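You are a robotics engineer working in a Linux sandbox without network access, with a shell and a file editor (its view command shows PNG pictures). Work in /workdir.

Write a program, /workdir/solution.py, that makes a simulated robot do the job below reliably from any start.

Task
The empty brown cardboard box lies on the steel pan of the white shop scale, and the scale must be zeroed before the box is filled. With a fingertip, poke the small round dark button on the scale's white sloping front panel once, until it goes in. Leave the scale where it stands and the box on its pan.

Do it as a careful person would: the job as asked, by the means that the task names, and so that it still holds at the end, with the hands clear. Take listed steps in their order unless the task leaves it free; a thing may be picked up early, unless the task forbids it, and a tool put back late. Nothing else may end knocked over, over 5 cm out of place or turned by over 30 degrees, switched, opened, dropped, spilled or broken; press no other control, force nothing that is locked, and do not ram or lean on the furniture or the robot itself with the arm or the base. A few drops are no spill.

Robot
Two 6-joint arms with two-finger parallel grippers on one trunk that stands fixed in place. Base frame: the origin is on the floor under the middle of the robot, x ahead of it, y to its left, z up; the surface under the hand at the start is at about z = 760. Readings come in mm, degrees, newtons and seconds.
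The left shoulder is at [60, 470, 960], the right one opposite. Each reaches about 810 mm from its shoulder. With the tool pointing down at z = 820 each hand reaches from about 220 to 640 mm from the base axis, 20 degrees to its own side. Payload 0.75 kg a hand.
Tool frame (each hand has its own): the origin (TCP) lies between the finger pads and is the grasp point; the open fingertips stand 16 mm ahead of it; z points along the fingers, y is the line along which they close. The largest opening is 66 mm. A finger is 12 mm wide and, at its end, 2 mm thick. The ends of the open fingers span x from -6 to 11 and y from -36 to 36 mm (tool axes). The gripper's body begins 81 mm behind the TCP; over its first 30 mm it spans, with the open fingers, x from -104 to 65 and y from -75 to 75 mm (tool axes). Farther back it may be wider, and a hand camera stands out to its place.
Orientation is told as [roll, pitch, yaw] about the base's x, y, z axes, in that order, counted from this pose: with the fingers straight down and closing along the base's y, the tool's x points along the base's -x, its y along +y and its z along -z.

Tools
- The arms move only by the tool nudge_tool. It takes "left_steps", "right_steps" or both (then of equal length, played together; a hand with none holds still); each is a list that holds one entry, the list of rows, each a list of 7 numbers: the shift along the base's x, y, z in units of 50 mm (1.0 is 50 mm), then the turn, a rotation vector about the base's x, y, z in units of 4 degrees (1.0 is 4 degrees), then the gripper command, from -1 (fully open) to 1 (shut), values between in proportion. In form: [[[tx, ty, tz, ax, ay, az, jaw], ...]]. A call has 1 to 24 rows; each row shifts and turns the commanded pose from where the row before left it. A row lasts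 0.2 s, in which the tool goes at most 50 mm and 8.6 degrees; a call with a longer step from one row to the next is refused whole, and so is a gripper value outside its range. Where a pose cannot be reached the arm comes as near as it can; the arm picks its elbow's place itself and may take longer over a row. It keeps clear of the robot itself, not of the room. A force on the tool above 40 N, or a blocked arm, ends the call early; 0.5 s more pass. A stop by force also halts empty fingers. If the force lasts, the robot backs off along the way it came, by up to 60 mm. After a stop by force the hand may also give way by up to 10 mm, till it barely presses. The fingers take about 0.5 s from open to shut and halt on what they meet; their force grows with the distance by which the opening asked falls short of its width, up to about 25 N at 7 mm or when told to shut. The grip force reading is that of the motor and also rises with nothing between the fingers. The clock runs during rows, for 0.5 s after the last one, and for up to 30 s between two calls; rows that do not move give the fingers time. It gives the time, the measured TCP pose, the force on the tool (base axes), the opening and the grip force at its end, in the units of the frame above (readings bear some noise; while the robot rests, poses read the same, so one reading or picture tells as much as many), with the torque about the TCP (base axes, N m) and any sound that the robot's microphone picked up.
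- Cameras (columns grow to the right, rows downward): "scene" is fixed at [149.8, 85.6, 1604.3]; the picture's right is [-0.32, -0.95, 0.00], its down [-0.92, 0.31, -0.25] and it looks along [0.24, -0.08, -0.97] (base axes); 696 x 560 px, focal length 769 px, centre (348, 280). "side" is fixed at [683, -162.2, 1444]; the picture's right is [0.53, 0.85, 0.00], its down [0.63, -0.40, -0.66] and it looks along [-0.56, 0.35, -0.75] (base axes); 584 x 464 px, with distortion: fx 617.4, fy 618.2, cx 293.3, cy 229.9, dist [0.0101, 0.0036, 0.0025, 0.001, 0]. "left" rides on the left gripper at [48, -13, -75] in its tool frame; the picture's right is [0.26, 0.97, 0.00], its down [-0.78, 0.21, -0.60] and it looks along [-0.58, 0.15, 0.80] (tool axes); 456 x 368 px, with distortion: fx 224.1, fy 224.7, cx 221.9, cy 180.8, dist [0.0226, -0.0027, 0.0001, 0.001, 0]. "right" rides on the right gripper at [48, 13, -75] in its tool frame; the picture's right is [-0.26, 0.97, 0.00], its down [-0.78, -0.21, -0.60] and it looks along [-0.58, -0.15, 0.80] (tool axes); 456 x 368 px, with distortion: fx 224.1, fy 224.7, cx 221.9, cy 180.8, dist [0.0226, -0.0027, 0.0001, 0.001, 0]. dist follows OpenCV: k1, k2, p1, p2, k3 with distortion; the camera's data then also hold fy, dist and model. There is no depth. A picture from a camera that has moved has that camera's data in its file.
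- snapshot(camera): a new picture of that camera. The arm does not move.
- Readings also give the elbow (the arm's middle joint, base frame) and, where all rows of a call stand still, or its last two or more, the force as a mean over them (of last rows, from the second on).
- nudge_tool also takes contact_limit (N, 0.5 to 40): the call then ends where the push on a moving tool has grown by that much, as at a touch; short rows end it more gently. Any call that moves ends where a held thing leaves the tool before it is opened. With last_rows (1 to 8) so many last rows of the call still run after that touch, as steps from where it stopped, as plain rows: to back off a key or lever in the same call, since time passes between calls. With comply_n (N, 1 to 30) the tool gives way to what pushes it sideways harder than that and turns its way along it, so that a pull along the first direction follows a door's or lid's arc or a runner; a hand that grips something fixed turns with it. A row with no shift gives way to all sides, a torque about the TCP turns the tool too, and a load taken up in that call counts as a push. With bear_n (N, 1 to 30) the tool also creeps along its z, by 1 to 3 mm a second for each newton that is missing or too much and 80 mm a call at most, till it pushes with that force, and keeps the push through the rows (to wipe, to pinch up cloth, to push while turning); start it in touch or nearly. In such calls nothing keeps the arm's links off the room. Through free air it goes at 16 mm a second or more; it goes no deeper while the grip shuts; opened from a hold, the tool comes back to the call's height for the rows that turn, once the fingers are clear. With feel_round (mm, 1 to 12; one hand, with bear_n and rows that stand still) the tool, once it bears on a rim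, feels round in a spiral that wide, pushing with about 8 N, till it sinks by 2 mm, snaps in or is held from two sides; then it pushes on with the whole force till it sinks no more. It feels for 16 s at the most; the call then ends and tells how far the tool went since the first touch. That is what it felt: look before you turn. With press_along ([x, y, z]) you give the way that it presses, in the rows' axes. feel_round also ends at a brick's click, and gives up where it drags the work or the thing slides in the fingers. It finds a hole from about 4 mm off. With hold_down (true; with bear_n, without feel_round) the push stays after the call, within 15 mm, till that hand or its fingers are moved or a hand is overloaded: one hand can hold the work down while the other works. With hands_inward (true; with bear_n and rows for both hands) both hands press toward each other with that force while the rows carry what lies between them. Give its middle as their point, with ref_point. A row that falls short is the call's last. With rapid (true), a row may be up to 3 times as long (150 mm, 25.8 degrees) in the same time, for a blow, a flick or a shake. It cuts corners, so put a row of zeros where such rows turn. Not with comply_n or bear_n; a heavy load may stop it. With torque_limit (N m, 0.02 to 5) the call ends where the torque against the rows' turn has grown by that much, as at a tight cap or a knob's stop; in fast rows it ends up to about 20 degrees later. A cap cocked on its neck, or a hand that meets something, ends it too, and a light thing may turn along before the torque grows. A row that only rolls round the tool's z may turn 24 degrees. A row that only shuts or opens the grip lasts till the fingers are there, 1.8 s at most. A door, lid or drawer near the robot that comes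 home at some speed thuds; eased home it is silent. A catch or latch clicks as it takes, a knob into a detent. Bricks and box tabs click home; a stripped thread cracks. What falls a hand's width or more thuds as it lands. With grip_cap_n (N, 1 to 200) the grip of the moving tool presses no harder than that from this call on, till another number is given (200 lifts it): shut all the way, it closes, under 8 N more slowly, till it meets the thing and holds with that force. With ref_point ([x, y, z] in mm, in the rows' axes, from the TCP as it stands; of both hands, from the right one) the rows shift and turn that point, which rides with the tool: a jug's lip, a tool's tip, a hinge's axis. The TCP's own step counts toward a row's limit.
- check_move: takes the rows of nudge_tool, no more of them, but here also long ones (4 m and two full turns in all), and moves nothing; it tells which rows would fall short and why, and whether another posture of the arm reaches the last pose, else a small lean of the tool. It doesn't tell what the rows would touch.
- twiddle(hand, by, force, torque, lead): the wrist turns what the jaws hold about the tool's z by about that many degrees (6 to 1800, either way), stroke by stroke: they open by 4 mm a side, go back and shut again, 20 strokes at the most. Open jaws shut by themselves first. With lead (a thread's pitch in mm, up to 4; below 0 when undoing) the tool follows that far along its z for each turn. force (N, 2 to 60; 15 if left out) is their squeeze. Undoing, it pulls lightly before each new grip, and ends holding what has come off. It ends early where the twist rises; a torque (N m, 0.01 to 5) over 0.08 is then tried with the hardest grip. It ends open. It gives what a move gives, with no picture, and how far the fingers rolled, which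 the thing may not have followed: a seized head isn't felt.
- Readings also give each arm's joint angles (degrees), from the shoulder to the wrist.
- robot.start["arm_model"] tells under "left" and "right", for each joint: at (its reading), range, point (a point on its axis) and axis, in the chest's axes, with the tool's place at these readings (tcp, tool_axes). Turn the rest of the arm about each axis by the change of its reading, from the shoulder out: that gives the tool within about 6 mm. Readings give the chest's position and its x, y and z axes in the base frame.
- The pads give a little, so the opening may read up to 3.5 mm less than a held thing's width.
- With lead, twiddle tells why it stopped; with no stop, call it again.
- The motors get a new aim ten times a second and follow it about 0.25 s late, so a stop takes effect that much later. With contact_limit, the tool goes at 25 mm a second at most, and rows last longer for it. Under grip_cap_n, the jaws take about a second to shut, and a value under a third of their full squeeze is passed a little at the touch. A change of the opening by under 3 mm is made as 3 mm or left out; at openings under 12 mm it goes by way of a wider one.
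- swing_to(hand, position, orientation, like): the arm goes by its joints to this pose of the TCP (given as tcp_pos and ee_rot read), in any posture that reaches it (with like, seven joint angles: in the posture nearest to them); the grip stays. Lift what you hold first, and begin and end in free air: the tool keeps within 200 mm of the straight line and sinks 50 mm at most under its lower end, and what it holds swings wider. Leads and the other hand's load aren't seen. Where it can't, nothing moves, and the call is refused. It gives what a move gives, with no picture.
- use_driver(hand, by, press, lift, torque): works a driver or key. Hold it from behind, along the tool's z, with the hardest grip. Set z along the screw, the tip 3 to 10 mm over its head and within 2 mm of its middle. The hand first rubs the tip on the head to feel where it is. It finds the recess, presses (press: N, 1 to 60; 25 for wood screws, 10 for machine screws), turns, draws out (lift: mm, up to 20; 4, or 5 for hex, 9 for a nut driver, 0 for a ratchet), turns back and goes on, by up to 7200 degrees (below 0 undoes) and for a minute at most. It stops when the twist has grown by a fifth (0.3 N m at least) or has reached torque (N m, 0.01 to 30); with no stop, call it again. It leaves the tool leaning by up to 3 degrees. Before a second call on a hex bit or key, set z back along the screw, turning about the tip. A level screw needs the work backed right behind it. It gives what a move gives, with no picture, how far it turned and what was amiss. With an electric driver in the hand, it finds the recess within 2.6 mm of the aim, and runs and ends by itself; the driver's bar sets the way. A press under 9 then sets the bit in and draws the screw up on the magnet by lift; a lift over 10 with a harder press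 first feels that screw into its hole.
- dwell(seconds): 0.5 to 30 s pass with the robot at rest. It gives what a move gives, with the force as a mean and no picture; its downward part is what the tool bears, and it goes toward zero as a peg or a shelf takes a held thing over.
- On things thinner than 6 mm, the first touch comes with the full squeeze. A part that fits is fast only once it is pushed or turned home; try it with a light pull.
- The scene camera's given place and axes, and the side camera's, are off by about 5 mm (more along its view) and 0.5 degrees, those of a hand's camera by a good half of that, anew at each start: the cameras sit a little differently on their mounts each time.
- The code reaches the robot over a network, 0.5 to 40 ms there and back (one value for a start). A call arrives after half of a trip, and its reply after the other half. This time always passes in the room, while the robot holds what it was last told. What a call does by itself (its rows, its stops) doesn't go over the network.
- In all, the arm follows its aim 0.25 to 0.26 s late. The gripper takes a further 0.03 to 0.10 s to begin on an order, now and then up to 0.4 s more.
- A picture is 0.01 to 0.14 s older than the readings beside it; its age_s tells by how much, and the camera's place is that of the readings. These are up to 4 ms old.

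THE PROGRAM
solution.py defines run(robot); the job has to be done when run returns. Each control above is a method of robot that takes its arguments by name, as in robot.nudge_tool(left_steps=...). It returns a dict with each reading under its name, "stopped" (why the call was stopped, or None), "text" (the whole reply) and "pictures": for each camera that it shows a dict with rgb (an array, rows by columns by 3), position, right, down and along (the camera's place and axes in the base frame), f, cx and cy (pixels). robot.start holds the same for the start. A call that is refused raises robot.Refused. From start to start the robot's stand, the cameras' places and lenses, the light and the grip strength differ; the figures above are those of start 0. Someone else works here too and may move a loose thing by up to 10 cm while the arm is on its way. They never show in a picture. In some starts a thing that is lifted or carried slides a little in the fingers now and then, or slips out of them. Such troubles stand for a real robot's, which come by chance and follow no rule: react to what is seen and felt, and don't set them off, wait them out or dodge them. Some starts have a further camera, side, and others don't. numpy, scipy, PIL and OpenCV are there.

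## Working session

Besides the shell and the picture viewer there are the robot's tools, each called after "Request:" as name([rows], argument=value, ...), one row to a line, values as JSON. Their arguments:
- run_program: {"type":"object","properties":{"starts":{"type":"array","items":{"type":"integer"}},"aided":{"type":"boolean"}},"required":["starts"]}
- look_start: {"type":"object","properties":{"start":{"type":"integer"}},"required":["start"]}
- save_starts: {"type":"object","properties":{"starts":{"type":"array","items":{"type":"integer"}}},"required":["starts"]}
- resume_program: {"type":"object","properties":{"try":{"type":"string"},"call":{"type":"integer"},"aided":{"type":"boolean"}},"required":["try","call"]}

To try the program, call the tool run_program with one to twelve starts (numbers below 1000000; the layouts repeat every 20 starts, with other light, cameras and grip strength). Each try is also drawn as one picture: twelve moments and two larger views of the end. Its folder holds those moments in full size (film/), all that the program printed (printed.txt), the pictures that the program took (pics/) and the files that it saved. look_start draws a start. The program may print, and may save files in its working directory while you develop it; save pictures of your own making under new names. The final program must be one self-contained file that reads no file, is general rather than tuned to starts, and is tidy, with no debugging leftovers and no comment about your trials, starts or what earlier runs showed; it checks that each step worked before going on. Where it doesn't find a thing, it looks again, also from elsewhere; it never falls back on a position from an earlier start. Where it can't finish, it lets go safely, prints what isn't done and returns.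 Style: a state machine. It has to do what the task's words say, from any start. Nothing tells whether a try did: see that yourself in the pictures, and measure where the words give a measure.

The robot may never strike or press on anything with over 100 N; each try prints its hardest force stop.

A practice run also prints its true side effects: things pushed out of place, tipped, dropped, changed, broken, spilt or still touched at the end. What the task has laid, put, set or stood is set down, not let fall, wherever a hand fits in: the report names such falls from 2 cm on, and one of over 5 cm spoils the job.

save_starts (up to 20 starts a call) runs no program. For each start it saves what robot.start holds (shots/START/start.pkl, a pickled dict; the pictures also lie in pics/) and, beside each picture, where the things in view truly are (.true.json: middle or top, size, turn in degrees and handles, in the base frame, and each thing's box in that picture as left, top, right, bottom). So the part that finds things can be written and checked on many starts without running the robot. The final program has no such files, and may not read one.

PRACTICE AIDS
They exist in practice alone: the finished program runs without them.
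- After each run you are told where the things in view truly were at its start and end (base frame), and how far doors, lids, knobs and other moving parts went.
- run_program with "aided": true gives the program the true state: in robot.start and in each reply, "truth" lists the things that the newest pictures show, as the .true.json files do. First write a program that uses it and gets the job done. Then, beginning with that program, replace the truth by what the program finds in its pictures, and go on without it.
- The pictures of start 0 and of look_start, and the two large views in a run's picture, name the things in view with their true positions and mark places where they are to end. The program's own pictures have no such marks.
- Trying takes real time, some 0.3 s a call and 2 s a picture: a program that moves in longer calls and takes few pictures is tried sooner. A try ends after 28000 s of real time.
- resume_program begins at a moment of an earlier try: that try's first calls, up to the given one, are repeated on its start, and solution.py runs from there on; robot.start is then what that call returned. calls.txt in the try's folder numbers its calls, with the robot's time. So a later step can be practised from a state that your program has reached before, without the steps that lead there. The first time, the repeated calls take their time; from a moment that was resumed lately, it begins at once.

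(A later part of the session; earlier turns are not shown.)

View /workdir/v/a.png

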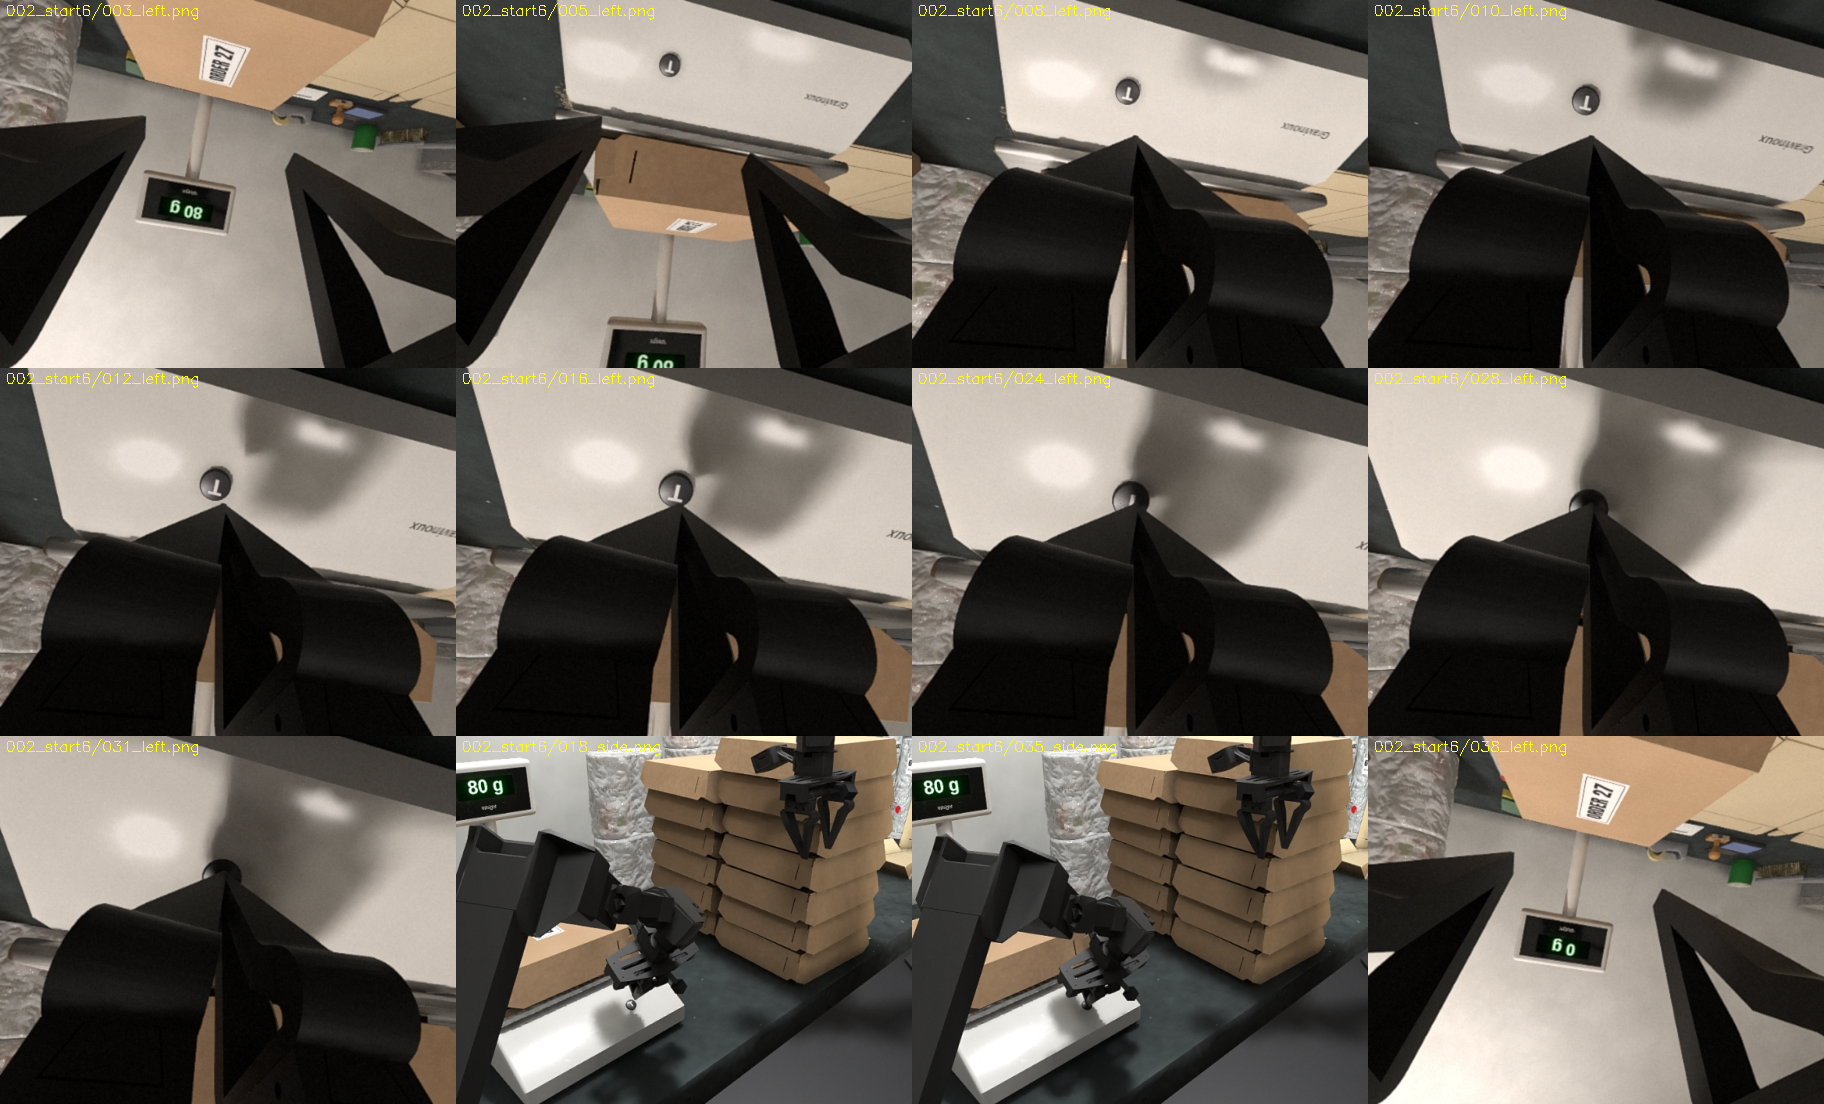

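```bash
cd /workdir; python3 - <<'E'
import cv2,numpy as np
P='runs/002_start6/pics/'
def z(f,c,r=50,g=0.6):
    im=cv2.imread(P+f)[c[1]-r:c[1]+r,c[0]-r:c[0]+r]
    return cv2.resize((255*(im/255.)**g).astype(np.uint8),(450,450),interpolation=cv2.INTER_CUBIC)
a=[z('010_left.png',(222,130)),z('012_left.png',(222,130)),z('016_left.png',(222,130)),z('031_left.png',(222,130))]
b=[z('018_side.png',(225,335),40),z('035_side.png',(225,335),40),z('003_left.png',(188,205),40,1),z('038_left.png',(196,208),40,1)]
cv2.imwrite('v/a.png',np.vstack([np.hstack(a),np.hstack(b)]))
E
```

```text
(no output)
```

View /workdir/v/a.png

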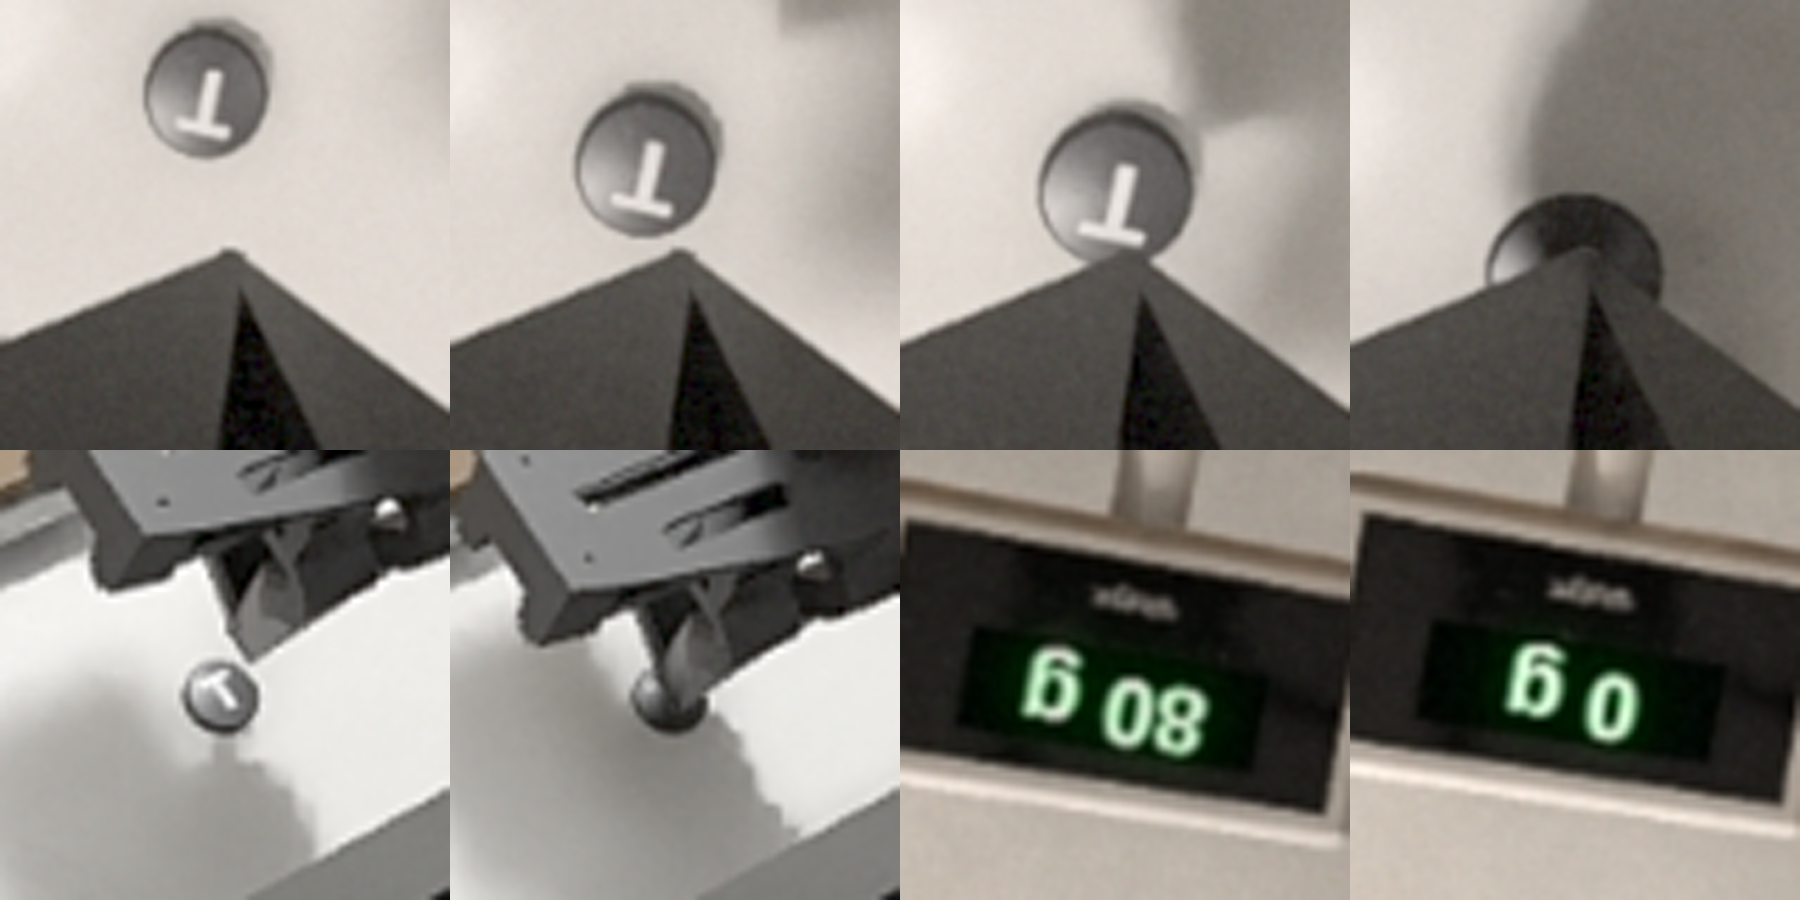

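Request:
save_starts(starts=[20,21,22,23,24,25,26,27,28,29,30,31,32,33,34,35,36,37,38,39])

```text
shots/20: start.pkl, pics/000_scene.true.json, pics/000_right.true.json, pics/000_left.true.json, pics/000_side.true.json
start 21: the simulator could not run this start; take another
shots/22: start.pkl, pics/000_scene.true.json, pics/000_right.true.json, pics/000_left.true.json, pics/000_side.true.json
shots/23: start.pkl, pics/000_scene.true.json, pics/000_right.true.json, pics/000_left.true.json, pics/000_side.true.json
shots/24: start.pkl, pics/000_scene.true.json, pics/000_right.true.json, pics/000_left.true.json, pics/000_side.true.json
shots/25: start.pkl, pics/000_scene.true.json, pics/000_right.true.json, pics/000_left.true.json, pics/000_side.true.json
shots/26: start.pkl, pics/000_scene.true.json, pics/000_right.true.json, pics/000_left.true.json, pics/000_side.true.json
shots/27: start.pkl, pics/000_scene.true.json, pics/000_right.true.json, pics/000_left.true.json, pics/000_side.true.json
shots/28: start.pkl, pics/000_scene.true.json, pics/000_right.true.json, pics/000_left.true.json, pics/000_side.true.json
shots/29: start.pkl, pics/000_scene.true.json, pics/000_right.true.json, pics/000_left.true.json, pics/000_side.true.json
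shots/30: start.pkl, pics/000_scene.true.json, pics/000_right.true.json, pics/000_left.true.json, pics/000_side.true.json
shots/31: start.pkl, pics/000_scene.true.json, pics/000_right.true.json, pics/000_left.true.json, pics/000_side.true.json
shots/32: start.pkl, pics/000_scene.true.json, pics/000_right.true.json, pics/000_left.true.json, pics/000_side.true.json
shots/33: start.pkl, pics/000_scene.true.json, pics/000_right.true.json, pics/000_left.true.json, pics/000_side.true.json
shots/34: start.pkl, pics/000_scene.true.json, pics/000_right.true.json, pics/000_left.true.json, pics/000_side.true.json
shots/35: start.pkl, pics/000_scene.true.json, pics/000_right.true.json, pics/000_left.true.json, pics/000_side.true.json
shots/36: start.pkl, pics/000_scene.true.json, pics/000_right.true.json, pics/000_left.true.json, pics/000_side.true.json
shots/37: start.pkl, pics/000_scene.true.json, pics/000_right.true.json, pics/000_left.true.json, pics/000_side.true.json
shots/38: start.pkl, pics/000_scene.true.json, pics/000_right.true.json, pics/000_left.true.json, pics/000_side.true.json
shots/39: start.pkl, pics/000_scene.true.json, pics/000_right.true.json, pics/000_left.true.json, pics/000_side.true.json
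```

Request:
save_starts(starts=[1040,1041,1042,1043,1044,1045,1046,1047,1048,1049,1050,1051,1052,1053,1054,1055,1056,1057,1058,1059])

```text
shots/1040: start.pkl, pics/000_scene.true.json, pics/000_right.true.json, pics/000_left.true.json, pics/000_side.true.json
shots/1041: start.pkl, pics/000_scene.true.json, pics/000_right.true.json, pics/000_left.true.json, pics/000_side.true.json
shots/1042: start.pkl, pics/000_scene.true.json, pics/000_right.true.json, pics/000_left.true.json, pics/000_side.true.json
shots/1043: start.pkl, pics/000_scene.true.json, pics/000_right.true.json, pics/000_left.true.json, pics/000_side.true.json
shots/1044: start.pkl, pics/000_scene.true.json, pics/000_right.true.json, pics/000_left.true.json, pics/000_side.true.json
shots/1045: start.pkl, pics/000_scene.true.json, pics/000_right.true.json, pics/000_left.true.json, pics/000_side.true.json
shots/1046: start.pkl, pics/000_scene.true.json, pics/000_right.true.json, pics/000_left.true.json, pics/000_side.true.json
shots/1047: start.pkl, pics/000_scene.true.json, pics/000_right.true.json, pics/000_left.true.json, pics/000_side.true.json
shots/1048: start.pkl, pics/000_scene.true.json, pics/000_right.true.json, pics/000_left.true.json, pics/000_side.true.json
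shots/1049: start.pkl, pics/000_scene.true.json, pics/000_right.true.json, pics/000_left.true.json, pics/000_side.true.json
shots/1050: start.pkl, pics/000_scene.true.json, pics/000_right.true.json, pics/000_left.true.json, pics/000_side.true.json
shots/1051: start.pkl, pics/000_scene.true.json, pics/000_right.true.json, pics/000_left.true.json, pics/000_side.true.json
shots/1052: start.pkl, pics/000_scene.true.json, pics/000_right.true.json, pics/000_left.true.json, pics/000_side.true.json
shots/1053: start.pkl, pics/000_scene.true.json, pics/000_right.true.json, pics/000_left.true.json, pics/000_side.true.json
shots/1054: start.pkl, pics/000_scene.true.json, pics/000_right.true.json, pics/000_left.true.json, pics/000_side.true.json
shots/1055: start.pkl, pics/000_scene.true.json, pics/000_right.true.json, pics/000_left.true.json, pics/000_side.true.json
shots/1056: start.pkl, pics/000_scene.true.json, pics/000_right.true.json, pics/000_left.true.json, pics/000_side.true.json
shots/1057: start.pkl, pics/000_scene.true.json, pics/000_right.true.json, pics/000_left.true.json, pics/000_side.true.json
start 1058: the simulator could not run this start; take another
shots/1059: start.pkl, pics/000_scene.true.json, pics/000_right.true.json, pics/000_left.true.json, pics/000_side.true.json
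```

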